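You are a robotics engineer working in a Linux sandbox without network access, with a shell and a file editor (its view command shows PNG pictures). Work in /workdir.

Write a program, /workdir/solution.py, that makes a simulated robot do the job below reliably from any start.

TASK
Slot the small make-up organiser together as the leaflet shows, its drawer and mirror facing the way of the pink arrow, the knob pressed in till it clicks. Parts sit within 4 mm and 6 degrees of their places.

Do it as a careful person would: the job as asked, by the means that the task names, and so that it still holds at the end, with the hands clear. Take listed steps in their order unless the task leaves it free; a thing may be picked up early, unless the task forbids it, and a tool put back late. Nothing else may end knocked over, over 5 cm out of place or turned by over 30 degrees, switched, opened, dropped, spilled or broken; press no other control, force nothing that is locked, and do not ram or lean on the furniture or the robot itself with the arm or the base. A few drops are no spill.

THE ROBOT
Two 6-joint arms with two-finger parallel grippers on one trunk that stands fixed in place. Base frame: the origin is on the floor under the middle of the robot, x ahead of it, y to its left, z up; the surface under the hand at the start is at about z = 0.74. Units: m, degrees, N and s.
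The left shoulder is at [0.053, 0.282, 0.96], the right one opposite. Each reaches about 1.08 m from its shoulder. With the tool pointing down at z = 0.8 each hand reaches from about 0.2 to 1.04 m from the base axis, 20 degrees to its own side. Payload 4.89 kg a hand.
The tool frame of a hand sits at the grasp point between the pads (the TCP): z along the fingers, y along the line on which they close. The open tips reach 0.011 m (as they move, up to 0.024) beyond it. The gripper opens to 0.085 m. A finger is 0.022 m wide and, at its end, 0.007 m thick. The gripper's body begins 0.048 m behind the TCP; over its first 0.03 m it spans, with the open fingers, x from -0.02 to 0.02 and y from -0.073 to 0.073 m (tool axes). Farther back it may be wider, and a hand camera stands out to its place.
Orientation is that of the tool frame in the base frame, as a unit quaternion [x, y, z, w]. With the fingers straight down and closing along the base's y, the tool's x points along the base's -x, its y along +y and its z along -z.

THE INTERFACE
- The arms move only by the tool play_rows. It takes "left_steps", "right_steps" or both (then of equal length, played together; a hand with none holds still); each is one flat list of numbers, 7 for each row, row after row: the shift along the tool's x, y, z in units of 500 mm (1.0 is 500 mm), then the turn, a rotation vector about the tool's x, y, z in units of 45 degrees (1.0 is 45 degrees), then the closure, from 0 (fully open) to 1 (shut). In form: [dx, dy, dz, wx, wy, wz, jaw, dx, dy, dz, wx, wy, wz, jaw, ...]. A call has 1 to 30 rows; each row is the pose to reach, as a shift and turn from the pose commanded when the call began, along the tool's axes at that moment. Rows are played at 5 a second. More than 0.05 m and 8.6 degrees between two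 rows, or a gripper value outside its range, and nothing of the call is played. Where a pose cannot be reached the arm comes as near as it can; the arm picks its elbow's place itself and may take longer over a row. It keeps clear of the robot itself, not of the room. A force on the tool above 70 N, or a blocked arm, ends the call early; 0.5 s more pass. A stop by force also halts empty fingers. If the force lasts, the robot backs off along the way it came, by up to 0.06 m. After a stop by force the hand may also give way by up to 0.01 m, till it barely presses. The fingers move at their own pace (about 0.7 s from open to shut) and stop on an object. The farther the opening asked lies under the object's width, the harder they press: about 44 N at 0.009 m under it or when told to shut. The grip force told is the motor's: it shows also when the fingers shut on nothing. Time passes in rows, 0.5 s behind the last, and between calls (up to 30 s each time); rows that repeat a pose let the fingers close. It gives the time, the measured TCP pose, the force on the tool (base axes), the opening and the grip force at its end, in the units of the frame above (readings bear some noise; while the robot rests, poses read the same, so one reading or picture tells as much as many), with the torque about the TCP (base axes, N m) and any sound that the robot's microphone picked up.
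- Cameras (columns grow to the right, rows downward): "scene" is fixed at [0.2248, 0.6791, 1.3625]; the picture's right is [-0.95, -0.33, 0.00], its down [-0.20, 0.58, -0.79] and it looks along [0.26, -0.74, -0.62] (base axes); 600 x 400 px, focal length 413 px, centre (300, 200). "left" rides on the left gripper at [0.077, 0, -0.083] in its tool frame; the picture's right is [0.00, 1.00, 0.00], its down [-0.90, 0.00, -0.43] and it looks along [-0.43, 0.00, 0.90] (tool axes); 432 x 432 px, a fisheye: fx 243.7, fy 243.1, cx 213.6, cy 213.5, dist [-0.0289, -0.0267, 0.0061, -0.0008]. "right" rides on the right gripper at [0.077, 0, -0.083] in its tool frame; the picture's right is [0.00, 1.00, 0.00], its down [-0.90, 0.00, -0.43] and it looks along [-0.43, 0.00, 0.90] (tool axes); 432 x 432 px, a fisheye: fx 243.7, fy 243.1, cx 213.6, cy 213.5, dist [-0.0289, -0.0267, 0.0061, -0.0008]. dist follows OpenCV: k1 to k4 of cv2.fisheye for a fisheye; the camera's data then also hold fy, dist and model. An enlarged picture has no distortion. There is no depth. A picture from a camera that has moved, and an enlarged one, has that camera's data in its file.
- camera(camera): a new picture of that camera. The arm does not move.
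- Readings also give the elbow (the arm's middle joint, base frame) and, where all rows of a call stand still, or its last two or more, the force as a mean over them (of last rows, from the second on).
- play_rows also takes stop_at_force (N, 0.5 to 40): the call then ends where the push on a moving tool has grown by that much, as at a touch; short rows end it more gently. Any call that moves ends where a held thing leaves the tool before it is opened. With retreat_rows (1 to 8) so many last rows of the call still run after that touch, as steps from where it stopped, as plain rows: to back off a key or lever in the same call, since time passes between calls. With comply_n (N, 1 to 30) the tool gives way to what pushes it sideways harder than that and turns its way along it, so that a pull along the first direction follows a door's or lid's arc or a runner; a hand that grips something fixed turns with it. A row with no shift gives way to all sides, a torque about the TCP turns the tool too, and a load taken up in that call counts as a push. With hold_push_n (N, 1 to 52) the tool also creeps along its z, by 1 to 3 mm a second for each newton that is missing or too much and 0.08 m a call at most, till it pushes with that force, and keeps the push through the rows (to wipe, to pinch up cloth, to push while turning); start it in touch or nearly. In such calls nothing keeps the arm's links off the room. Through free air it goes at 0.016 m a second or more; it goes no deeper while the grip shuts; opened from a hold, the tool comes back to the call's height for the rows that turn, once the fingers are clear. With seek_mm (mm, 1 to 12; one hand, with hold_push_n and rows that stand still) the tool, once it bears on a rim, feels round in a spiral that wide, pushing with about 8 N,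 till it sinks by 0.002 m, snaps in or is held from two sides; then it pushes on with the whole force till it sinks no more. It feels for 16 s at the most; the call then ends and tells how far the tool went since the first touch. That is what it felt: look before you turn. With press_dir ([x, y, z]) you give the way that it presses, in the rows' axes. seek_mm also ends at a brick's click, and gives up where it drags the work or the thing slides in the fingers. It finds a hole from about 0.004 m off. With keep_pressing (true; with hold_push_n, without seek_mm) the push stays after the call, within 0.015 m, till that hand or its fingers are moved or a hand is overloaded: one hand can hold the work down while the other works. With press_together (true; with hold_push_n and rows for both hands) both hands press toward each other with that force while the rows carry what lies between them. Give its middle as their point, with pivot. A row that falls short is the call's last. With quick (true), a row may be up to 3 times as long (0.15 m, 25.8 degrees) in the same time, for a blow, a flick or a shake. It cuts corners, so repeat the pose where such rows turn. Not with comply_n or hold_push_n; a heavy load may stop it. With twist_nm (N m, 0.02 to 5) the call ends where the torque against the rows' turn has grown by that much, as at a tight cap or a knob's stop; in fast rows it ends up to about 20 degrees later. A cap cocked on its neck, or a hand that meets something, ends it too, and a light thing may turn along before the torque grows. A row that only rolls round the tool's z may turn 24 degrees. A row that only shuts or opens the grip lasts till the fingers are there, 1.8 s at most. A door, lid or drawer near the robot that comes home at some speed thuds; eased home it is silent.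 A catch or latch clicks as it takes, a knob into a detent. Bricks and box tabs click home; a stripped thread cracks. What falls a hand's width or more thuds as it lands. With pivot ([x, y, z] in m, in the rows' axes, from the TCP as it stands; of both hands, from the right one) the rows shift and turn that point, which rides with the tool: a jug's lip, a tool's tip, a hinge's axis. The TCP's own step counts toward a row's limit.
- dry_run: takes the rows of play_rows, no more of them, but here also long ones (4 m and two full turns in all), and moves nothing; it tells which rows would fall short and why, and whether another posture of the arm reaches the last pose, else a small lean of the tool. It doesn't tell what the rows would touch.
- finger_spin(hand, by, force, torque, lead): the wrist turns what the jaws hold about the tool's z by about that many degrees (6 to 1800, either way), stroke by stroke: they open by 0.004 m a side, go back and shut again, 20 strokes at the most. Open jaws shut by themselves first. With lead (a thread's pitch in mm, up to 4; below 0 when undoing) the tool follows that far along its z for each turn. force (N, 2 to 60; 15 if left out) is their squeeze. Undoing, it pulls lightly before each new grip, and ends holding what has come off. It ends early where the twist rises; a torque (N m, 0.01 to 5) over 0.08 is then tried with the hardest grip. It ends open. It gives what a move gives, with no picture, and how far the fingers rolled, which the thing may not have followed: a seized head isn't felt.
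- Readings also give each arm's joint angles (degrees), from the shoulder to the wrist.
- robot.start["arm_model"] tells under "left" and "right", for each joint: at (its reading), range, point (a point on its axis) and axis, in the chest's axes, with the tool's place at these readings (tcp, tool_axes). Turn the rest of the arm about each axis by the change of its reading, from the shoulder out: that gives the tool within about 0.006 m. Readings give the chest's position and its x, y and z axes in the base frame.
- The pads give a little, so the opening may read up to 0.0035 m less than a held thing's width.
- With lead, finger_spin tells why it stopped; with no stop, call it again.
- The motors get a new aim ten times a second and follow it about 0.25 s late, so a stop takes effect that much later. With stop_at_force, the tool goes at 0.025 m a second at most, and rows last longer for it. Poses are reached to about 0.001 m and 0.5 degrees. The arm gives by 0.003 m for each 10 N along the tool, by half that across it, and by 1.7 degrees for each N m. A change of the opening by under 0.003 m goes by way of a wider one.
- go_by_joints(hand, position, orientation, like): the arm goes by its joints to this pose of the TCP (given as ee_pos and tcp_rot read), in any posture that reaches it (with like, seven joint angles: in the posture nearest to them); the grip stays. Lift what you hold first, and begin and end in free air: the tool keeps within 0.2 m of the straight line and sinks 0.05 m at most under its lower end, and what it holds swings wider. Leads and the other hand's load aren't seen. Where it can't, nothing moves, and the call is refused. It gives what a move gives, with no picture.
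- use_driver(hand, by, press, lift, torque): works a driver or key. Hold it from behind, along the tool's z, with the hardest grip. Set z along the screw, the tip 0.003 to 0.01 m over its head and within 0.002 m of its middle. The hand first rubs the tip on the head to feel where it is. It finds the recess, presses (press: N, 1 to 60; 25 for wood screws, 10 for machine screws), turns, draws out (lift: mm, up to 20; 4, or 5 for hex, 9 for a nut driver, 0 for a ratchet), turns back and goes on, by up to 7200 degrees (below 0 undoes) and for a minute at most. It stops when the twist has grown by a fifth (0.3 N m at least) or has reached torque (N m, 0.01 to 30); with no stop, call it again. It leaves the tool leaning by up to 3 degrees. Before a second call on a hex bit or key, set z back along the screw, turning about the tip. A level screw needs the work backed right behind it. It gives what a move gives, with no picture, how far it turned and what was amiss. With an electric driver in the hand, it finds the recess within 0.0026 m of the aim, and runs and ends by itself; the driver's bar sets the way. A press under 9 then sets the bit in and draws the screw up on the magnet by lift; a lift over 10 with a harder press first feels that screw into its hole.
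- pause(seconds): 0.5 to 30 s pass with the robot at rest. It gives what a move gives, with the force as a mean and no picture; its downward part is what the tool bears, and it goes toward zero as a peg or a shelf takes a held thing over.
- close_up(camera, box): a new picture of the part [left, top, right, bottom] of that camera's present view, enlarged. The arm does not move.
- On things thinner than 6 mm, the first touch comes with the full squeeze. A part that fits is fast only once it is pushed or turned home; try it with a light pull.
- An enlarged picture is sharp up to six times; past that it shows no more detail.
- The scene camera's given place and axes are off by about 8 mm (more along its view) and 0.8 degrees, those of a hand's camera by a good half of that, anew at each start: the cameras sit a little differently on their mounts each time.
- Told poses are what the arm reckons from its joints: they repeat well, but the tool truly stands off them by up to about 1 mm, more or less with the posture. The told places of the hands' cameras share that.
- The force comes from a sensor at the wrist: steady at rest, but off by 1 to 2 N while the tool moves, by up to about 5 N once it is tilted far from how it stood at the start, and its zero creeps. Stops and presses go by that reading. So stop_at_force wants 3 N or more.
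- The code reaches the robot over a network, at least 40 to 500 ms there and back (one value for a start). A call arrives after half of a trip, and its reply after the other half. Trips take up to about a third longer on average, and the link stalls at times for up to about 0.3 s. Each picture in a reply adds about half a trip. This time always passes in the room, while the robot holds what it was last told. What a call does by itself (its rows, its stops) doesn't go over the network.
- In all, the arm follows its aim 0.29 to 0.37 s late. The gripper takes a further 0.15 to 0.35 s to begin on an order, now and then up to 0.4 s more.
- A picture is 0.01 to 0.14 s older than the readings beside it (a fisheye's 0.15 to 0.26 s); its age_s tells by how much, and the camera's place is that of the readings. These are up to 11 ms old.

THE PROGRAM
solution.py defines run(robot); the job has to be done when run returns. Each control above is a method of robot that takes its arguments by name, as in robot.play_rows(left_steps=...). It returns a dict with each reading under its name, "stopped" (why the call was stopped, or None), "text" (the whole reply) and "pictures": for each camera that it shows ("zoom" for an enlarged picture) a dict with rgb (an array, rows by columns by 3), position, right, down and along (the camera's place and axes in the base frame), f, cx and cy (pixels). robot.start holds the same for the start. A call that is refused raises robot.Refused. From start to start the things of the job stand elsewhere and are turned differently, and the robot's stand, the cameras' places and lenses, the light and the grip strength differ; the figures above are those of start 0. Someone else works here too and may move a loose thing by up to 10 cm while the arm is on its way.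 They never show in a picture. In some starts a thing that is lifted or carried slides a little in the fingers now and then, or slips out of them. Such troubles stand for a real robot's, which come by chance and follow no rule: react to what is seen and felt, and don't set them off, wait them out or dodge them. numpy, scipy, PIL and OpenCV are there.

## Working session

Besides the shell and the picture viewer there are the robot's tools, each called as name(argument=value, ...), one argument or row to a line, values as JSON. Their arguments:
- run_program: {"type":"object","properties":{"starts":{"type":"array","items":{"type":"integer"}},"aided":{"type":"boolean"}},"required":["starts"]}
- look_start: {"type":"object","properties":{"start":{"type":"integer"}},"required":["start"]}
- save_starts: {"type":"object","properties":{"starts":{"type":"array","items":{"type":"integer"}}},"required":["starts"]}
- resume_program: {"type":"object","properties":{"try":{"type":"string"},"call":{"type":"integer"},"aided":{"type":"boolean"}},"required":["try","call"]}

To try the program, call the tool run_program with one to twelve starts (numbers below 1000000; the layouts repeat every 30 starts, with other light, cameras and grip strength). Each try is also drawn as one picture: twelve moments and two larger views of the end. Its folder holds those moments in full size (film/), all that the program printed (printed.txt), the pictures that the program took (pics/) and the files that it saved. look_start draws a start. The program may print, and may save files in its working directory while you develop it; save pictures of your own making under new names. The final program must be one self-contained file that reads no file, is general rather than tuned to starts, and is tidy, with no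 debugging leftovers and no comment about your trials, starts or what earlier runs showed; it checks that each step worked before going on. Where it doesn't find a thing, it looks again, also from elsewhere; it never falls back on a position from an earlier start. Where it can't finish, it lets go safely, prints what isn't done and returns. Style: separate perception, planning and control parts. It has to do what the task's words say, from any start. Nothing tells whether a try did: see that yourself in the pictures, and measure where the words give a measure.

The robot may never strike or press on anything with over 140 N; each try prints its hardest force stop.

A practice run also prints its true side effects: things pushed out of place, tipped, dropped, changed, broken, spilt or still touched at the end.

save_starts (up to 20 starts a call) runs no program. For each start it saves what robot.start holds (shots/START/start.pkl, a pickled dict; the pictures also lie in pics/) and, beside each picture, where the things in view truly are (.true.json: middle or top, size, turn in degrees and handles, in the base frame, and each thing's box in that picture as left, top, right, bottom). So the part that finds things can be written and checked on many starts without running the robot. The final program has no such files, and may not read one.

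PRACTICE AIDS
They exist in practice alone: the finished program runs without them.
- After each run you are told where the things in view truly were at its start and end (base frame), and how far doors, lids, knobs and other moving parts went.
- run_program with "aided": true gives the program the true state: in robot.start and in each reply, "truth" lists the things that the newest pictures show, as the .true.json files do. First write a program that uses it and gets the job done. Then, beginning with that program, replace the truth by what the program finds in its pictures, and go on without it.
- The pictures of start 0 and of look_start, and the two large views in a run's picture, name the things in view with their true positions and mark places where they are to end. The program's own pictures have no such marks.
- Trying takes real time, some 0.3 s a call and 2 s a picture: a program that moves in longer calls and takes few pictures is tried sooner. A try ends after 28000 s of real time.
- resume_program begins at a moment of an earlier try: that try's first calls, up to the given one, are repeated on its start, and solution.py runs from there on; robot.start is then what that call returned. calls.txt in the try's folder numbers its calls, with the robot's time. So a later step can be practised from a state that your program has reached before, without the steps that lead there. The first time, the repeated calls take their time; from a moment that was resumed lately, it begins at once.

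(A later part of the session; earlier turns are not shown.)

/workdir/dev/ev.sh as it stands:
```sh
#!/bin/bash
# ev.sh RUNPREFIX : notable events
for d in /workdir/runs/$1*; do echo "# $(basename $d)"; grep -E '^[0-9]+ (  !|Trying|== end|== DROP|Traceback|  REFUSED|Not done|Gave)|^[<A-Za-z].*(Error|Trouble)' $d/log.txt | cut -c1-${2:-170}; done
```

run_program(
  starts=[3,5,6,7],
)

```text
start 3: the program ran to its end; ended at 840 s after 337 calls; force stops 0; side effects: none; picture: runs/017_start3/film.png
truly, at the start (base frame, m): white organiser floor middle [0.415, -0.005, 0.745], turned -90.0 degrees; low white side middle [0.462, 0.218, 0.789], turned -96.0 degrees; low white side middle [0.502, 0.214, 0.789], turned -96.0 degrees; tall white wall middle [0.541, 0.21, 0.82], turned -96.0 degrees; tall white wall middle [0.581, 0.205, 0.82], turned -96.0 degrees; pink pocket front middle [0.455, -0.198, 0.778], turned -85.0 degrees; lilac divider middle [0.531, -0.191, 0.789], turned -85.0 degrees; pink pocket front middle [0.493, -0.194, 0.778], turned -85.0 degrees; lilac divider middle [0.569, -0.187, 0.789], turned -85.0 degrees; long pink back middle [0.558, -0.005, 0.794], turned -84.0 degrees; small organiser drawer middle [0.283, -0.2, 0.762], turned -100.0 degrees; lilac drawer cover middle [0.346, 0.244, 0.752], turned 16.0 degrees; cat-ear mirror middle [0.417, -0.201, 0.779], turned -85.0 degrees; gold drawer knob middle [0.323, -0.296, 0.751], turned -152.0 degrees; green muslin cloth middle [0.608, 0.419, 0.757], its own corners [[0.612, 0.517, 0.742], [0.675, 0.499, 0.741], [0.724, 0.367, 0.753], [0.516, 0.406, 0.744]], 31% lying open; wide panel rack middle [0.521, 0.212, 0.754], turned -96.0 degrees
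truly, at the end (base frame, m): white organiser floor middle [0.396, 0.004, 0.745], turned -97.0 degrees; low white side middle [0.419, 0.002, 0.766], turned -7.0 degrees; low white side middle [0.504, 0.215, 0.789], turned -98.0 degrees; tall white wall middle [0.391, -0.043, 0.816], turned -7.0 degrees; tall white wall middle [0.402, 0.051, 0.816], turned -7.0 degrees; pink pocket front middle [0.455, -0.198, 0.778], turned -85.0 degrees; lilac divider middle [0.531, -0.191, 0.789], turned -85.0 degrees; pink pocket front middle [0.493, -0.194, 0.778], turned -85.0 degrees; lilac divider middle [0.569, -0.187, 0.789], turned -85.0 degrees; long pink back middle [0.56, -0.005, 0.794], turned -86.0 degrees; small organiser drawer middle [0.283, -0.2, 0.762], turned -100.0 degrees; lilac drawer cover middle [0.346, 0.244, 0.752], turned 16.0 degrees; cat-ear mirror middle [0.417, -0.201, 0.779], turned -85.0 degrees; gold drawer knob middle [0.281, 0.016, 0.748], turned 170.0 degrees; wide panel rack middle [0.524, 0.213, 0.754], turned -98.0 degrees; narrow panel rack middle [0.493, -0.194, 0.754], turned -85.0 degrees

start 5: the program ran to its end; ended at 1495 s after 574 calls; force stops 0; side effects: none; picture: runs/017_start5/film.png
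truly, at the start (base frame, m): white organiser floor middle [0.432, -0.003, 0.745], turned -88.0 degrees; low white side middle [0.459, 0.218, 0.789], turned -79.0 degrees; low white side middle [0.498, 0.225, 0.789], turned -79.0 degrees; tall white wall middle [0.537, 0.233, 0.82], turned -79.0 degrees; tall white wall middle [0.577, 0.24, 0.82], turned -79.0 degrees; pink pocket front middle [0.475, -0.228, 0.778], turned -89.0 degrees; lilac divider middle [0.551, -0.227, 0.789], turned -89.0 degrees; pink pocket front middle [0.513, -0.227, 0.778], turned -89.0 degrees; lilac divider middle [0.589, -0.226, 0.789], turned -89.0 degrees; long pink back middle [0.582, -0.004, 0.794], turned -92.0 degrees; small organiser drawer middle [0.337, -0.193, 0.762], turned -96.0 degrees; lilac drawer cover middle [0.343, 0.248, 0.752], turned -18.0 degrees; cat-ear mirror middle [0.437, -0.229, 0.779], turned -89.0 degrees; gold drawer knob middle [0.299, 0.0, 0.751], turned 69.0 degrees; leaflet middle [0.726, 0.033, 0.873], turned -91.0 degrees; wide panel rack middle [0.518, 0.229, 0.754], turned -79.0 degrees
truly, at the end (base frame, m): white organiser floor middle [0.433, -0.004, 0.745], turned -88.0 degrees; low white side middle [0.437, -0.112, 0.785], turned 2.0 degrees; low white side middle [0.429, 0.103, 0.785], turned 2.0 degrees; tall white wall middle [0.434, -0.047, 0.816], turned 2.0 degrees; tall white wall middle [0.431, 0.038, 0.816], turned 2.0 degrees; pink pocket front middle [0.475, -0.228, 0.778], turned -89.0 degrees; lilac divider middle [0.551, -0.227, 0.789], turned -89.0 degrees; pink pocket front middle [0.513, -0.227, 0.778], turned -89.0 degrees; lilac divider middle [0.543, -0.068, 0.767], turned -91.0 degrees; long pink back middle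 [0.585, -0.004, 0.794], turned -92.0 degrees; small organiser drawer middle [0.337, -0.193, 0.762], turned -96.0 degrees; lilac drawer cover middle [0.343, 0.248, 0.752], turned -18.0 degrees; cat-ear mirror middle [0.437, -0.229, 0.779], turned -89.0 degrees; gold drawer knob middle [0.283, -0.002, 0.748], turned 170.0 degrees; wide panel rack middle [0.522, 0.233, 0.754], turned -78.0 degrees; narrow panel rack middle [0.513, -0.227, 0.754], turned -89.0 degrees

start 6: the program ran to its end; ended at 340 s after 173 calls; force stops 0; side effects: none; picture: runs/017_start6/film.png
truly, at the start (base frame, m): white organiser floor middle [0.41, -0.019, 0.745], turned -91.0 degrees; low white side middle [0.466, 0.2, 0.789], turned -89.0 degrees; low white side middle [0.506, 0.201, 0.789], turned -89.0 degrees; tall white wall middle [0.546, 0.202, 0.82], turned -89.0 degrees; tall white wall middle [0.586, 0.203, 0.82], turned -89.0 degrees; pink pocket front middle [0.44, -0.205, 0.778], turned -90.0 degrees; lilac divider middle [0.516, -0.205, 0.789], turned -90.0 degrees; pink pocket front middle [0.478, -0.205, 0.778], turned -90.0 degrees; lilac divider middle [0.554, -0.205, 0.789], turned -90.0 degrees; long pink back middle [0.53, -0.008, 0.794], turned -86.0 degrees; small organiser drawer middle [0.284, -0.217, 0.762], turned -89.0 degrees; lilac drawer cover middle [0.304, 0.218, 0.752], turned 114.0 degrees; cat-ear mirror middle [0.402, -0.205, 0.779], turned -90.0 degrees; gold drawer knob middle [0.398, -0.288, 0.751], turned -156.0 degrees; wide panel rack middle [0.526, 0.202, 0.754], turned -89.0 degrees; long panel rack middle [0.53, -0.008, 0.752], turned -86.0 degrees
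truly, at the end (base frame, m): white organiser floor middle [0.411, -0.019, 0.745], turned -91.0 degrees; low white side middle [0.445, 0.104, 0.765], turned 32.0 degrees; low white side middle [0.506, 0.201, 0.789], turned -89.0 degrees; tall white wall middle [0.41, -0.061, 0.816], turned -2.0 degrees; tall white wall middle [0.412, 0.024, 0.816], turned -1.0 degrees; pink pocket front middle [0.44, -0.205, 0.778], turned -90.0 degrees; lilac divider middle [0.516, -0.205, 0.789], turned -90.0 degrees; pink pocket front middle [0.478, -0.205, 0.778], turned -90.0 degrees; lilac divider middle [0.554, -0.205, 0.789], turned -90.0 degrees; long pink back middle [0.53, -0.008, 0.794], turned -86.0 degrees; small organiser drawer middle [0.284, -0.217, 0.762], turned -89.0 degrees; lilac drawer cover middle [0.304, 0.218, 0.752], turned 114.0 degrees; cat-ear mirror middle [0.402, -0.205, 0.779], turned -90.0 degrees; gold drawer knob middle [0.266, 0.089, 0.747], turned 30.0 degrees; wide panel rack middle [0.526, 0.202, 0.754], turned -89.0 degrees; narrow panel rack middle [0.478, -0.205, 0.754], turned -90.0 degrees

start 7: the program ran to its end; ended at 966 s after 488 calls; force stops 0; side effects: og back is still touched; og knob is still touched; picture: runs/017_start7/film.png
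truly, at the start (base frame, m): white organiser floor middle [0.414, -0.121, 0.745], turned -98.0 degrees; low white side middle [0.427, 0.139, 0.789], turned -83.0 degrees; low white side middle [0.466, 0.144, 0.789], turned -83.0 degrees; tall white wall middle [0.506, 0.149, 0.82], turned -83.0 degrees; tall white wall middle [0.546, 0.154, 0.82], turned -83.0 degrees; pink pocket front middle [0.45, -0.322, 0.778], turned -87.0 degrees; lilac divider middle [0.526, -0.318, 0.789], turned -87.0 degrees; pink pocket front middle [0.488, -0.32, 0.778], turned -87.0 degrees; lilac divider middle [0.564, -0.316, 0.789], turned -87.0 degrees; long pink back middle [0.553, -0.099, 0.794], turned -94.0 degrees; small organiser drawer middle [0.304, -0.326, 0.762], turned -76.0 degrees; lilac drawer cover middle [0.301, 0.18, 0.752], turned -151.0 degrees; cat-ear mirror middle [0.412, -0.323, 0.779], turned -87.0 degrees; gold drawer knob middle [0.42, 0.031, 0.751], turned 127.0 degrees; leaflet middle [0.727, -0.072, 0.873], turned -87.0 degrees; narrow panel rack middle [0.488, -0.32, 0.754], turned -87.0 degrees
truly, at the end (base frame, m): white organiser floor middle [0.412, -0.122, 0.745], turned -97.0 degrees; low white side middle [0.399, -0.229, 0.785], turned -7.0 degrees; low white side middle [0.425, -0.015, 0.785], turned -7.0 degrees; tall white wall middle [0.407, -0.164, 0.816], turned -7.0 degrees; tall white wall middle [0.417, -0.08, 0.816], turned -7.0 degrees; pink pocket front middle [0.349, -0.19, 0.774], turned -97.0 degrees; lilac divider middle [0.403, -0.196, 0.785], turned -97.0 degrees; pink pocket front middle [0.368, -0.041, 0.774], turned -97.0 degrees; lilac divider middle [0.422, -0.047, 0.785], turned -97.0 degrees; long pink back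 middle [0.469, -0.129, 0.798], turned 83.0 degrees; small organiser drawer middle [0.405, -0.121, 0.772], turned -97.0 degrees; lilac drawer cover middle [0.301, 0.18, 0.752], turned -151.0 degrees; cat-ear mirror middle [0.411, -0.324, 0.779], turned -87.0 degrees; gold drawer knob middle [0.323, -0.111, 0.925], turned -98.0 degrees; long panel rack middle [0.554, -0.099, 0.752], turned -94.0 degrees; knob holder middle [0.276, -0.175, 0.746], turned -90.0 degrees
```

```bash
cd /workdir; bash dev/ev.sh 017 200; cut -c1-220 runs/017_start3/log.txt | sed -n '/first tall wall/,$p' | head -70
```

```text
# 017_start3
96 == DROPPED first tall wall
97 Trying again: the first tall wall has slipped out of the fingers.
168 Trying again: the second tall wall has slipped out of the fingers.
169   ! t=350.6 stopped in row 1 (left hand): the held thing left the tool; the commanded pose is now the measured one
227   ! t=488.0 heard: thud
227 == DROPPED first low side
228 Trying again: the first low side has slipped out of the fingers.
259 Trying again: the first low side is not where it was.
287 Trying again: the first low side is not where it was.
315 Trying again: the first low side has slipped out of the fingers.
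333 Trying again: the first low side cannot be got at.
333 Gave up: the first low side cannot be got at
337 == end call 337 t=839.0 real 862 cpu 320
# 017_start5
110   ! t=209.1 heard: thud
110 == DROPPED second tall wall
111 Trying again: the second tall wall has slipped out of the fingers.
165 Trying again: the first low side has slipped out of the fingers.
166   ! t=335.2 stopped in row 1 (left hand): the held thing left the tool; the commanded pose is now the measured one
253 Trying again: the first low side is not where it was.
334 Trying again: the first low side is nowhere to be seen.
447   ! t=1131.1 heard: thud
447 == DROPPED first divider
448 Trying again: the first divider has slipped out of the fingers.
473 Trying again: the first divider is not where it was.
497 Trying again: the first divider is not where it was.
521 Trying again: the first divider is not where it was.
545 Trying again: the first divider is not where it was.
569 Gave up: the first divider is not where it was
574 == end call 574 t=1494.3 real 1774 cpu 780
# 017_start6
150 == DROPPED first low side
151 Trying again: the first low side has slipped out of the fingers.
168 Trying again: the first low side cannot be got at.
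168 Trying again: the first low side cannot be got at.
168 Trying again: the first low side cannot be got at.
168 Trying again: the first low side cannot be got at.
168 Gave up: the first low side cannot be got at
173 == end call 173 t=339.8 real 352 cpu 121
# 017_start7
158   ! t=283.3 heard: thud
158 == DROPPED second low side
159 Trying again: the second low side has slipped out of the fingers.
185 Trying again: the second low side is not where it was.
214 Trying again: the second low side is not where it was.
488 Traceback (most recent call last):
AttributeError: 'Grasp' object has no attribute 'lean'
488 == end call 488 t=965.9 real 1090 cpu 310
86 == checkpoint call 86 t=154.3 next: first tall wall
89 track wide rack 0.78 [ 0.26  0.27 -0.04]
89 in rack 0.69 0.79
92 between 0.8 0.73
93 grip left 0.0 0.0052 [ 0.2 -0.1  0.4] [-0.39  0.48 -0.19 -0.07  0.01  0.22]
94 layout 3
96 == DROPPED first tall wall
97 Trying again: the first tall wall has slipped out of the fingers.
114 fallen [(394, 0.49), (61, 0.37), (-98, 0.28), (52, 0.36), (43, 0.33), (-99, 0.29), (-35, 0.34), (80, 0.35), (112, 0.38), (-76, 0.31), (-139, 0.26), (16, 0.34)]
114    -> 464 0.55 [519.6 79.4 800.6 yaw 179.9 tilt 93.4]
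115 picking left 5 [563.5 43.6 864.0 yaw -84.7 tilt 31.8] [[  1.     0.     0.  ]
 [-77.01   0.    36.  ]]
118 between 0.47 0.36
121 between 0.41 0.37
122 grip left 3.2040076956807586 0.0048 [-0.4 -1.2  7.2] [-0.05 -0.97 -2.72 -0.13 -0.13  0.49]
125 handover left 5 [470.0 65.4 1050.5 yaw -90.0 tilt 45.0] [470.0 -70.4 1050.5 yaw -90.0 tilt 45.0] [[  0.     0.    -1.  ]
 [ 19.     0.   132.01]]
131 load [0.62, 0.86] [ 4.    0.08  1.84  0.14 -2.4   0.15] [-0.67  0.02 -0.11]
134 taken 0.0052 [-0.7  2.6  0.7] [ 0.16  0.12  0.53  0.   -0.45 -0.  ]
145    fits [0.66, 0.81] [0.71, 0.83] [ 0.11 -0.01]
145 measure floor [  0.68 -12.57  -0.2    4.05] part [-0.23 -0.06  0.87  0.09 -0.1  -0.21] miss [ 9.91  0.07 33.56  0.18 -0.1  -4.38]
149    fits [0.76, 0.84] [0.75, 0.82] [0.02 0.07]
149 measure floor [ 0.4  -0.44  0.09 -0.  ] part [-0.04  0.02  0.17  0.01 -0.06 -0.  ] miss [ 0.1  -0.15 33.63 -0.24  0.09 -0.02]
150 offset [0.08 0.9 ]
152 down [ 0.89  1.09  0.67  0.2  -0.39 -0.03] True [-0.2  0.   0.7]
155    fits [0.74, 0.85] [0.73, 0.8] [-0.25 -0.01]
155 measure floor [-0.51  0.35  0.17  0.04] part [-0.12 -0.43 -0.01 -0.1   0.14 -0.  ] miss [ 0.4   0.15  0.5   0.09 -0.24 -0.07]
158 == checkpoint call 158 t=327.8 next: second tall wall
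163 track wide rack 0.78 [-0.31  0.55 -0.09]
163 in rack 0.55 0.73
166 between 0.76 0.71
167 grip left 0.0 0.0048 [-0.5 -0.2  0.4] [-0.49 -0.32  0.31 -0.07  0.26 -0.01]
168 Trying again: the second tall wall has slipped out of the fingers.
169   ! t=350.6 stopped in row 1 (left hand): the held thing left the tool; the commanded pose is now the measured one
186 fallen [(376, 0.58), (-98, 0.27), (-172, 0.26), (-135, 0.28), (-68, 0.39), (-100, 0.37), (-121, 0.35), (-119, 0.36), (-35, 0.39), (-178, 0.3), (-174, 0.34), (-95, 0.33)]
186    -> 382 0.58 [583.5 201.0 753.6 yaw -98.6 tilt 1.1]
190 between 0.4 0.34
193 between 0.4 0.35
194 grip left 0.0 0.0052 [-0.4  0.1  0.2] [ 0.15 -0.11 -0.21  0.01  0.04 -0.18]
201    fits [0.74, 0.8] [0.68, 0.9] [-0.08 -0.04]
201 measure floor [ 0.43 -1.12  0.09  0.29] part [-0.21 -0.13  0.79  0.05  0.08  0.02] miss [ 2.54  0.42 34.14  0.06 -0.28 -0.12]
205    fits [0.79, 0.77] [0.68, 0.9] [-0.14  0.1 ]
205 measure floor [-0.05 -0.09 -0.12 -0.01] part [-0.04  0.04  0.09  0.04  0.03 -0.01] miss [ 1.17  0.22 35.05  0.09 -0.24 -0.12]
206 offset [ 0.28 -0.85]
208 down [ 0.42 -0.88  8.23 -0.24  0.   -0.12] True [-0.1 -0.5  1.1]
209 rub ["left joints allow a turn about the tool's z of: [210.0, -130.0]"] [0.2 0.  4.7]
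209 rubbed [ 0.32 -0.34  0.39 -0.13 -0.12 -0.01]
210 down [ 0.06 -0.16  0.43 -0.01 -0.01 -0.01] True [-0.1  0.   0.8]
213    fits [0.85, 0.73] [0.68, 0.9] [0.17 0.12]
213 measure floor [-0.25 -0.1   0.12  0.06] part [-0.14  0.24  0.04  0.09  0.02 -0.09] miss [ 0.07 -0.17  0.35  0.08  0.01 -0.16]
216 == checkpoint call 216 t=463.6 next: first low side
220 track wide rack 0.74 [-0.8   1.82 -1.63]
220 in rack 0.69 0.78
223 between 0.83 0.77
224 grip left 1.2 0.0048 [ 0.  -0.2  0.7] [-0.1   0.39 -0.21  0.13  0.3  -0.04]
227   ! t=488.0 heard: thud
227 == DROPPED first low side
228 Trying again: the first low side has slipped out of the fingers.
248 fallen [(341, 0.64), (81, 0.47), (53, 0.44), (109, 0.41), (98, 0.49), (-11, 0.38), (6, 0.4), (27, 0.41), (41, 0.46), (37, 0.44), (-8, 0.4), (8, 0.43)]
248    -> 358 0.65 [415.7 -0.3 759.4 yaw -26.8 tilt 0.5]
251 picking left 5 [349.1 32.7 822.2 yaw -27.1 tilt 29.9] [[  0.5    0.    -0.87]
 [-74.51   0.    62.64]]
254 between 0.91 0.77
257 between 0.77 0.66
258 grip left 3.8838296342807292 0.0092 [0.6 0.4 1.4] [ 0.21 -0.76  0.09 -0.07  0.02 -0.02]
259 Trying again: the first low side is not where it was.
275 fallen [(583, 0.85), (105, 0.47), (119, 0.48), (162, 0.46), (51, 0.45), (-30, 0.34), (-51, 0.35), (-29, 0.37), (90, 0.45), (34, 0.38), (48, 0.44), (61, 0.42)]
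275    -> 585 0.85 [416.6 -1.5 757.9 yaw -25.8 tilt 0.1]
279 picking left 5 [349.4 31.0 820.4 yaw -25.8 tilt 30.1] [[  0.5    0.    -0.87]
 [-74.51   0.    62.64]]
```

```bash
cd /workdir && sed -n '/^279 /,$p' runs/017_start3/log.txt | cut -c1-180; echo; sed -n '/^110 /,$p' runs/017_start5/log.txt | grep -vE "fits|measure|offset" | cut -c1-180
```

```text
279 picking left 5 [349.4 31.0 820.4 yaw -25.8 tilt 30.1] [[  0.5    0.    -0.87]
 [-74.51   0.    62.64]]
282 between 0.99 0.84
285 between 0.9 0.83
286 grip left 3.8838296342807292 0.0076 [ 0.6 -0.4  1.3] [ 0.41 -0.14 -0.01 -0.3   0.03 -0.36]
287 Trying again: the first low side is not where it was.
303 fallen [(511, 0.75), (139, 0.45), (117, 0.44), (189, 0.5), (388, 0.69), (116, 0.42), (130, 0.45), (151, 0.47), (88, 0.35), (-23, 0.32), (-32, 0.31), (2, 0.3)]
303    -> 512 0.75 [411.7 -52.6 754.9 yaw -6.4 tilt 71.0]
307 picking right 64 [385.2 -33.5 782.1 yaw -17.1 tilt 35.1] [[  0.5    0.87  -0.  ]
 [-28.5  -20.45  24.  ]]
310 between 0.75 0.75
313 between 0.96 0.87
314 grip right 5.60476458605167 0.0676 [-1.1  3.3  4.8] [-0.79  0.73 -1.75  0.19  0.15 -0.38]
315 Trying again: the first low side has slipped out of the fingers.
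333 fallen [(403, 0.6), (114, 0.34), (114, 0.35), (176, 0.45), (153, 0.44), (28, 0.36), (-9, 0.3), (42, 0.33), (107, 0.41), (7, 0.34), (9, 0.33), (17, 0.35)]
333    -> 406 0.61 [415.5 -30.4 755.8 yaw -7.2 tilt 71.1]
333 Trying again: the first low side cannot be got at.
333 Gave up: the first low side cannot be got at
335 == checkpoint call 335 t=839.0 end
337 == end call 337 t=839.0 real 862 cpu 320

110   ! t=209.1 heard: thud
110 == DROPPED second tall wall
111 Trying again: the second tall wall has slipped out of the fingers.
128 fallen [(1113, 0.8), (50, 0.39), (-131, 0.32), (237, 0.44), (147, 0.34), (-91, 0.31), (-151, 0.29), (-35, 0.31), (151, 0.34), (-74, 0.32), (-218, 0.26), (-62, 0.3)]
128    -> 1111 0.8 [475.8 67.9 757.8 yaw -9.9 tilt 52.6]
129 picking left 5 [536.5 129.9 812.5 yaw -9.9 tilt 52.6] [[ 0.    0.   -1.  ]
 [49.    0.   90.01]]
132 between 0.65 0.74
135 between 0.66 0.78
136 grip left 2.8830334823853208 0.0053 [-1.2 -0.1  1.1] [-0.05  0.05  0.19 -0.17  0.07 -0.2 ]
150 down [-0.07 -0.21 -0.01 -0.16 -0.11  0.22] True [0.1 0.6 1.7]
156 == checkpoint call 156 t=316.1 next: first low side
160 track wide rack 0.64 [-2.82  3.36  1.16]
160 in rack 0.75 0.77
163 between 0.74 0.71
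164 grip left 1.2 0.0049 [-0.5  0.   0.5] [ 0.42  0.21 -0.22 -0.02 -0.1   0.28]
165 Trying again: the first low side has slipped out of the fingers.
183 fallen [(103, 0.47), (-31, 0.4), (5, 0.43), (-70, 0.34), (111, 0.43), (-44, 0.36), (-35, 0.33), (-3, 0.33), (-34, 0.36), (-17, 0.41), (-36, 0.42), (-27, 0.43)]
183    -> 176 0.48 [476.5 230.9 757.0 yaw -78.3 tilt 12.5]
199 fallen [(-97, 0.36), (-105, 0.35), (-95, 0.36), (-79, 0.37), (-74, 0.35), (-69, 0.36), (-78, 0.36), (-97, 0.36), (-114, 0.37), (-145, 0.32), (-112, 0.35), (-140, 0.35)]
199    -> -60 0.37 [583.0 188.5 814.6 yaw 88.3 tilt 60.3]
215 fallen [(2, 0.55), (3, 0.5), (0, 0.5), (2, 0.53), (1, 0.33), (-1, 0.01), (0, 0.0), (1, 0.33), (0, 0.0), (0, 0.0), (0, 0.0), (0, 0.0)]
215    -> 5 0.63 [511.2 712.9 829.4 yaw -121.9 tilt 114.8]
231 fallen [(74, 0.45), (-48, 0.39), (-17, 0.39), (-62, 0.36), (-52, 0.38), (-58, 0.4), (-87, 0.33), (-81, 0.34), (-53, 0.26), (-41, 0.25), (-61, 0.27), (-49, 0.26)]
231    -> 81 0.46 [448.0 226.3 755.4 yaw -81.9 tilt 9.8]
247 fallen [(54, 0.52), (29, 0.47), (60, 0.51), (29, 0.47), (106, 0.54), (121, 0.57), (102, 0.53), (107, 0.58), (82, 0.52), (46, 0.5), (67, 0.52), (9, 0.44)]
247    -> 138 0.62 [582.7 7.7 841.9 yaw 87.5 tilt 179.4]
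251 picking right 5 [582.7 6.7 841.9 yaw 87.5 tilt 0.6] [[ 0.    0.    1.  ]
 [-1.   -0.   -0.01]]
253 between 0.0 0.32
253 Trying again: the first low side is not where it was.
270 fallen [(111, 0.46), (95, 0.45), (94, 0.46), (85, 0.43), (95, 0.49), (80, 0.46), (92, 0.49), (64, 0.47), (112, 0.48), (62, 0.43), (58, 0.44), (86, 0.46)]
270    -> 113 0.49 [651.5 -54.6 847.4 yaw 85.9 tilt 158.6]
284    dry [] left hand would fall short: row 1, 2 (row 1: joint 3 at its end (1 is at the shoulder); short by 0.072 m and 42.0 degrees; no clear posture reaches th
284 fallen [(96, 0.41), (95, 0.37), (58, 0.32), (124, 0.45), (85, 0.4), (80, 0.36), (84, 0.38), (69, 0.4), (60, 0.39), (29, 0.34), (32, 0.34), (38, 0.39)]
284    -> 124 0.45 [673.4 -72.1 840.9 yaw 3.1 tilt 91.7]
299 fallen [(46, 0.42), (-41, 0.39), (-26, 0.36), (-82, 0.33), (80, 0.42), (29, 0.37), (26, 0.4), (56, 0.41), (17, 0.42), (2, 0.42), (22, 0.4), (-8, 0.44)]
299    -> 67 0.42 [657.1 131.2 862.6 yaw 89.7 tilt 167.5]
315 fallen [(0, 0.0), (0, 0.0), (0, 0.0), (0, 0.0), (0, 0.0), (0, 0.0), (0, 0.0), (0, 0.0), (0, 0.0), (0, 0.0), (0, 0.0), (0, 0.0)]
315    -> 0 0.0 [661.8 4.6 790.4 yaw 12.9 tilt 82.6]
334 fallen [(115, 0.45), (129, 0.48), (84, 0.44), (92, 0.42), (82, 0.43), (107, 0.45), (112, 0.49), (147, 0.49), (89, 0.45), (74, 0.4), (51, 0.4), (56, 0.42)]
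334    -> 138 0.48 [658.3 -152.9 830.9 yaw -178.3 tilt 89.7]
334 Trying again: the first low side is nowhere to be seen.
351 fallen [(88, 0.43), (62, 0.4), (31, 0.38), (99, 0.43), (110, 0.48), (72, 0.46), (63, 0.46), (105, 0.5), (80, 0.42), (70, 0.43), (75, 0.44), (72, 0.43)]
351    -> 96 0.47 [652.1 -55.6 851.2 yaw 86.4 tilt 160.1]
365    dry [] left hand would fall short: row 1, 2 (row 1: joint 3 at its end (1 is at the shoulder); short by 0.072 m and 42.0 degrees; no clear posture reaches th
365 fallen [(61, 0.48), (44, 0.44), (56, 0.47), (48, 0.43), (10, 0.37), (17, 0.41), (39, 0.39), (6, 0.37), (57, 0.38), (18, 0.36), (39, 0.35), (32, 0.37)]
365    -> 53 0.45 [656.9 -84.6 852.5 yaw 171.9 tilt 87.4]
380 fallen [(193, 0.57), (-34, 0.36), (31, 0.43), (-17, 0.43), (-28, 0.39), (-23, 0.39), (-52, 0.37), (-40, 0.39), (35, 0.42), (-37, 0.39), (-21, 0.41), (-62, 0.37)]
380    -> 263 0.57 [462.6 227.1 754.7 yaw -77.2 tilt 2.5]
385 between 0.79 0.63
388 between 0.68 0.62
389 grip left 1.2 0.0053 [-1.2 -0.2 -0.4] [ 0.28 -0.45 -0.21  0.07  0.08  0.08]
399 down [-0.35 -0.08  0.16 -0.03 -0.14 -0.15] True [-0.5 -0.1 -0.2]
405 == checkpoint call 405 t=1051.7 next: second low side
409 track wide rack 0.64 [0.08 1.75 0.35]
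409 in rack 0.16 0.69
412 between 0.77 0.76
413 grip left 1.2 0.0049 [-0.6  0.6 -0.1] [ 0.04  0.07 -0.34  0.02  0.17 -0.07]
427 down [ 0.63 -0.34  8.08 -0.29 -0.   -0.11] True [-0.4 -0.1 -0.6]
428 rub ["left joints allow a turn about the tool's z of: [200.0, -140.0]"] [ 0.9 -1.7  4.4]
428 rubbed [ 1.19 -1.44 -0.02 -0.52  0.   -0.13]
429 down [ 0.99 -0.9   0.03 -0.21 -0.25  0.13] True [-0.7 -0.4 -0.8]
435 == checkpoint call 435 t=1106.2 next: first divider
440 track narrow rack 0.83 [ 0.36 -0.51  0.14]
440 in rack 0.75 0.85
443 between 0.84 0.78
444 grip right 0.0 0.0049 [0.1 0.  0.2] [ 0.26 -0.24 -0.09 -0.   -0.01  0.11]
447   ! t=1131.1 heard: thud
447 == DROPPED first divider
448 Trying again: the first divider has slipped out of the fingers.
466 fallen [(202, 0.61), (88, 0.45), (88, 0.45), (203, 0.61), (204, 0.63), (86, 0.46), (85, 0.45), (203, 0.63), (63, 0.56), (61, 0.6), (63, 0.6), (62, 0.56)]
466    -> 204 0.62 [514.4 -71.2 750.1 yaw 89.9 tilt 57.3]
467 picking right 59 [544.0 -63.7 786.4 yaw -179.3 tilt 12.2] [[-0.   -0.87 -0.5 ]
 [-0.   14.61 45.18]]
470 between 0.62 0.71
473 between 0.0 0.0
473 Trying again: the first divider is not where it was.
490 fallen [(238, 0.71), (108, 0.48), (110, 0.48), (239, 0.71), (236, 0.7), (113, 0.5), (113, 0.5), (234, 0.7), (87, 0.56), (71, 0.56), (72, 0.56), (87, 0.56)]
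490    -> 237 0.71 [514.3 -71.9 749.7 yaw 90.1 tilt 57.6]
491 picking right 59 [544.1 -64.6 785.9 yaw -179.2 tilt 11.7] [[-0.   -0.87 -0.5 ]
 [-0.   14.61 45.18]]
494 between 0.63 0.72
497 between 0.0 0.0
497 Trying again: the first divider is not where it was.
514 fallen [(201, 0.62), (113, 0.47), (116, 0.47), (200, 0.62), (199, 0.61), (110, 0.49), (109, 0.49), (200, 0.61), (81, 0.56), (79, 0.57), (78, 0.57), (82, 0.56)]
514    -> 205 0.64 [513.9 -71.6 750.2 yaw -89.9 tilt 57.9]
515 picking right 59 [541.0 -64.9 784.4 yaw -179.3 tilt 11.4] [[  0.     0.87  -0.5 ]
 [ -0.   -14.55  41.65]]
518 between 0.65 0.74
521 between 0.0 0.0
521 Trying again: the first divider is not where it was.
538 fallen [(204, 0.61), (79, 0.39), (82, 0.4), (205, 0.61), (204, 0.61), (77, 0.39), (77, 0.39), (203, 0.62), (49, 0.43), (41, 0.48), (42, 0.48), (49, 0.43)]
538    -> 205 0.61 [514.2 -71.7 749.8 yaw 90.2 tilt 57.3]
539 picking right 59 [543.9 -64.4 786.2 yaw -179.1 tilt 11.7] [[-0.   -0.87 -0.5 ]
 [-0.   14.61 45.18]]
542 between 0.7 0.75
545 between 0.0 0.0
545 Trying again: the first divider is not where it was.
562 fallen [(184, 0.6), (90, 0.44), (91, 0.44), (184, 0.6), (182, 0.59), (86, 0.45), (85, 0.45), (182, 0.59), (40, 0.52), (41, 0.48), (42, 0.48), (38, 0.52)]
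562    -> 182 0.59 [514.2 -71.2 749.3 yaw 90.1 tilt 57.4]
563 picking right 59 [543.9 -64.1 785.6 yaw -179.2 tilt 11.4] [[-0.   -0.87 -0.5 ]
 [-0.   14.61 45.18]]
566 between 0.67 0.74
569 between 0.0 0.0
569 Gave up: the first divider is not where it was
572 == checkpoint call 572 t=1494.3 end
574 == end call 574 t=1494.3 real 1774 cpu 780
```

View /workdir/runs/017_start3/film.png

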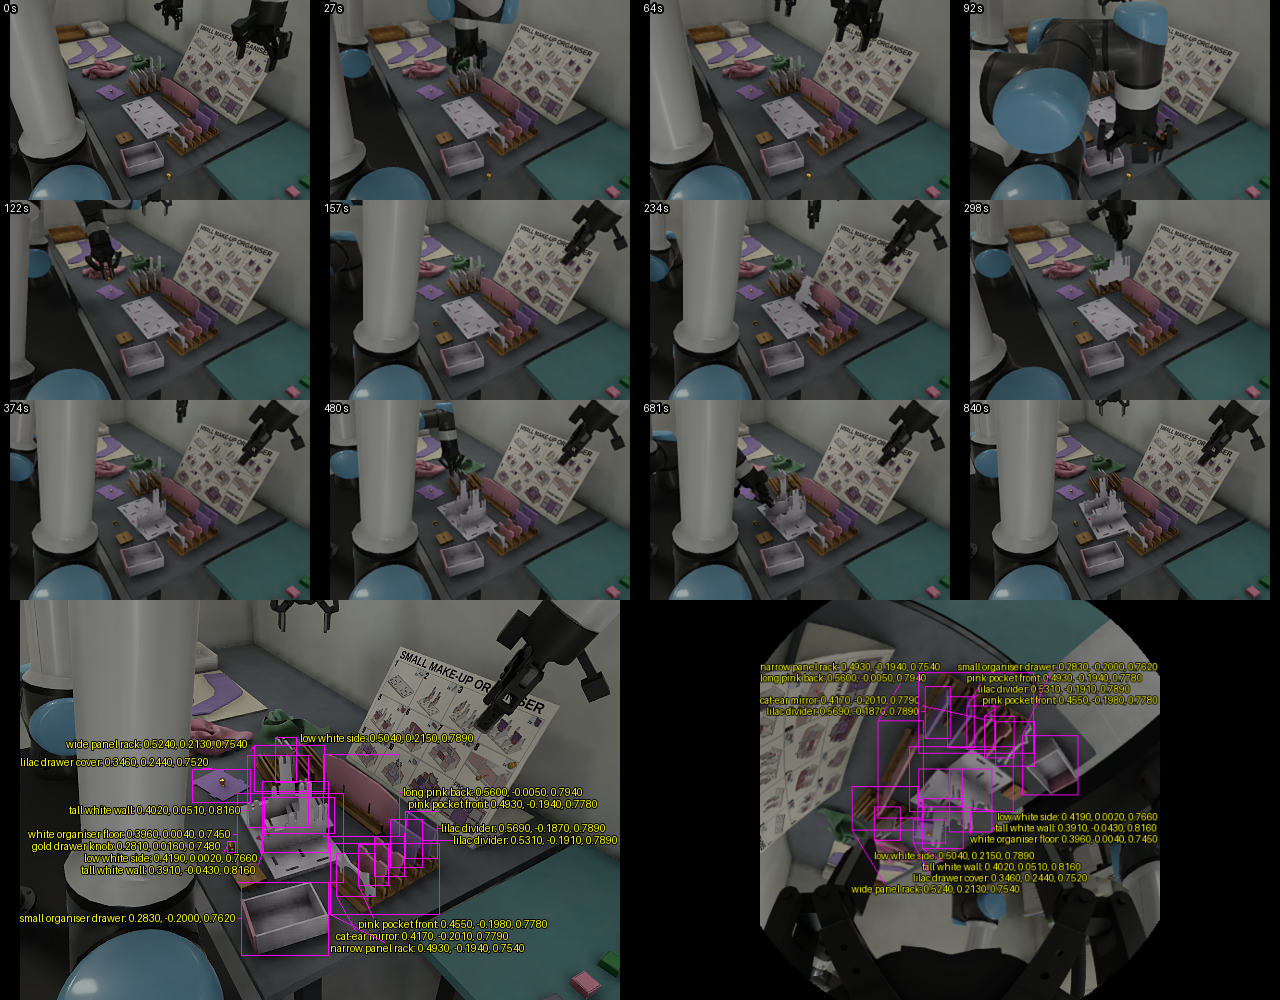

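```bash
cd /workdir && cat dev/replay.py; ls runs/017_start5/pics | sed -n '40,75p' | tr '\n' ' '; sed -n '160,186p' runs/017_start5/calls.txt | cut -c1-100
```

```text
"""replay.py RUN [cur] : re-run a recorded try offline; keeps all Fits in FITS (use exec from other scripts)"""
import pickle,sys,cv2,numpy as np,os
def records(run):
    f=open(f'/workdir/runs/{run}/rec.pkl','rb');out=[]
    while True:
        try: out.append(pickle.load(f))
        except Exception: return out
PICS={}
def index(run):
    import glob
    for f in glob.glob(f'/workdir/runs/{run}/pics/*.png'): PICS[int(cv2.imread(f).sum())]=f
def unpack(r):
    r=dict(r)
    if r.get('pictures'): r['pictures']={k:{**p,'rgb':cv2.imread(PICS[p['rgb']])[...,::-1].copy() if p['rgb'] in PICS else print('no pic') or np.zeros((432,432,3),np.uint8)} for k,p in r['pictures'].items()}
    return r
class Stop(BaseException): pass
class Replay:
    replay=1
    class Refused(Exception): pass
    def __init__(s,run,upto): index(run);s.recs=records(run);s.start=unpack(s.recs[0][2]);s.i=0;s.upto=upto
    def __getattr__(s,name):
        def call(**kw):
            s.i+=1
            if s.i>=len(s.recs) or G['REC'].n>s.upto: raise Stop
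            n,k,r=s.recs[s.i]
            if n!=name: print('DIVERGED at',G['REC'].n,n,name);raise Stop
            if 'refused' in r: raise s.Refused(r['refused'])
            return unpack(r)
        return call
G={};SHOTS=[]
def overlay(view,items,screens=(),s=1,gain=None):
    rgb=view.lens['rgb'];gain=gain or 220/max(60,np.percentile(rgb,98))
    im=np.clip(rgb[...,::-1]*gain,0,255).astype(np.uint8);im=cv2.resize(im,None,fx=s,fy=s,interpolation=cv2.INTER_CUBIC)
    for k,it in enumerate(items):
        p,d=view.visible_edges(it,[*items,*screens])
        for u in view.pixels(G['apply'](it.world,p)):
            cv2.circle(im,tuple(int(round(x)) for x in ((u+.5)*s-.5)*16),8,[(0,0,255),(0,255,0),(255,255,0)][k%3],-1,cv2.LINE_AA,4)
    return im
def mont(ims,cols,out='/workdir/pics/m.png'):
    ims=[cv2.resize(i,ims[0].shape[1::-1]) if i.shape!=ims[0].shape else i for i in ims]
    while len(ims)%cols: ims.append(ims[0]*0)
    cv2.imwrite(out,np.vstack([np.hstack(ims[i:i+cols]) for i in range(0,len(ims),cols)]))
def replay(run,upto=1e9,cur=False,show=(),s=1,quiet=True):
    exec(open('/workdir/solution.py' if cur else f'/workdir/runs/{run}/solution.py').read(),G)
    G['print']=lambda *a,**k:print(G['REC'].n,*a,**k) if not quiet or G['REC'].n in show else None
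    F=G['Fit'];init=F.__init__;shots={}
    def hook(self,*a,**k):
        init(self,*a,**k);n=G['REC'].n
        if n in show:
            its=self.items if "only" in sys.argv else [i for i in dict.fromkeys(self.screens) if "hand" not in i.name and "rack" not in i.name]
            shots[n]=[overlay(v,its,self.screens,s) for v in self.views] if n not in shots or "first" not in sys.argv else shots[n]
            for im in shots[n]: cv2.putText(im,f'{run} {n}',(4,14),0,.45,(0,255,255))
    F.__init__=hook
    try: G['run'](Replay(run,upto))
    except Stop: pass
    return [im for n in shots for im in shots[n]]
if __name__=='__main__':
    a=[x for x in sys.argv[1:] if ':' in x];ims=[];s=2 if 'big' in sys.argv else 1
    for x in a:
        run,show=x.split(':');show=[int(k) for k in show.split(',')]
        ims+=replay(run,max(show),'cur' in sys.argv,show,s,'loud' not in sys.argv)
    if ims: mont(ims,min(len(ims),4//s))
048_right.png 049_zoom.json 049_zoom.png 050_right.json 050_right.png 051_zoom.json 051_zoom.png 053_right.json 053_right.png 059_zoom.json 059_zoom.png 063_zoom.json 063_zoom.png 070_zoom.json 070_zoom.png 074_zoom.json 074_zoom.png 093_zoom.json 093_zoom.png 096_zoom.json 096_zoom.png 101_zoom.json 101_zoom.png 105_zoom.json 105_zoom.png 112_zoom.json 112_zoom.png 113_zoom.json 113_zoom.png 114_zoom.json 114_zoom.png 118_zoom.json 118_zoom.png 120_zoom.json 120_zoom.png 121_zoom.json 160 322.9 s close_up
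161 325.5 s play_rows
162 330.7 s play_rows
163 330.8 s close_up
164 332.7 s play_rows
165 334.3 s play_rows
166 335.2 s play_rows
167 336.9 s play_rows
168 338.7 s play_rows
169 338.9 s dry_run
170 343.0 s play_rows
171 343.1 s close_up
172 343.4 s dry_run
173 346.6 s play_rows
174 346.8 s close_up
175 347.0 s dry_run
176 350.2 s play_rows
177 350.6 s close_up
178 350.9 s dry_run
179 354.1 s play_rows
180 354.2 s close_up
181 354.5 s dry_run
182 357.7 s play_rows
183 357.9 s close_up
184 388.1 s dry_run
185 394.9 s play_rows
186 396.9 s play_rows
```

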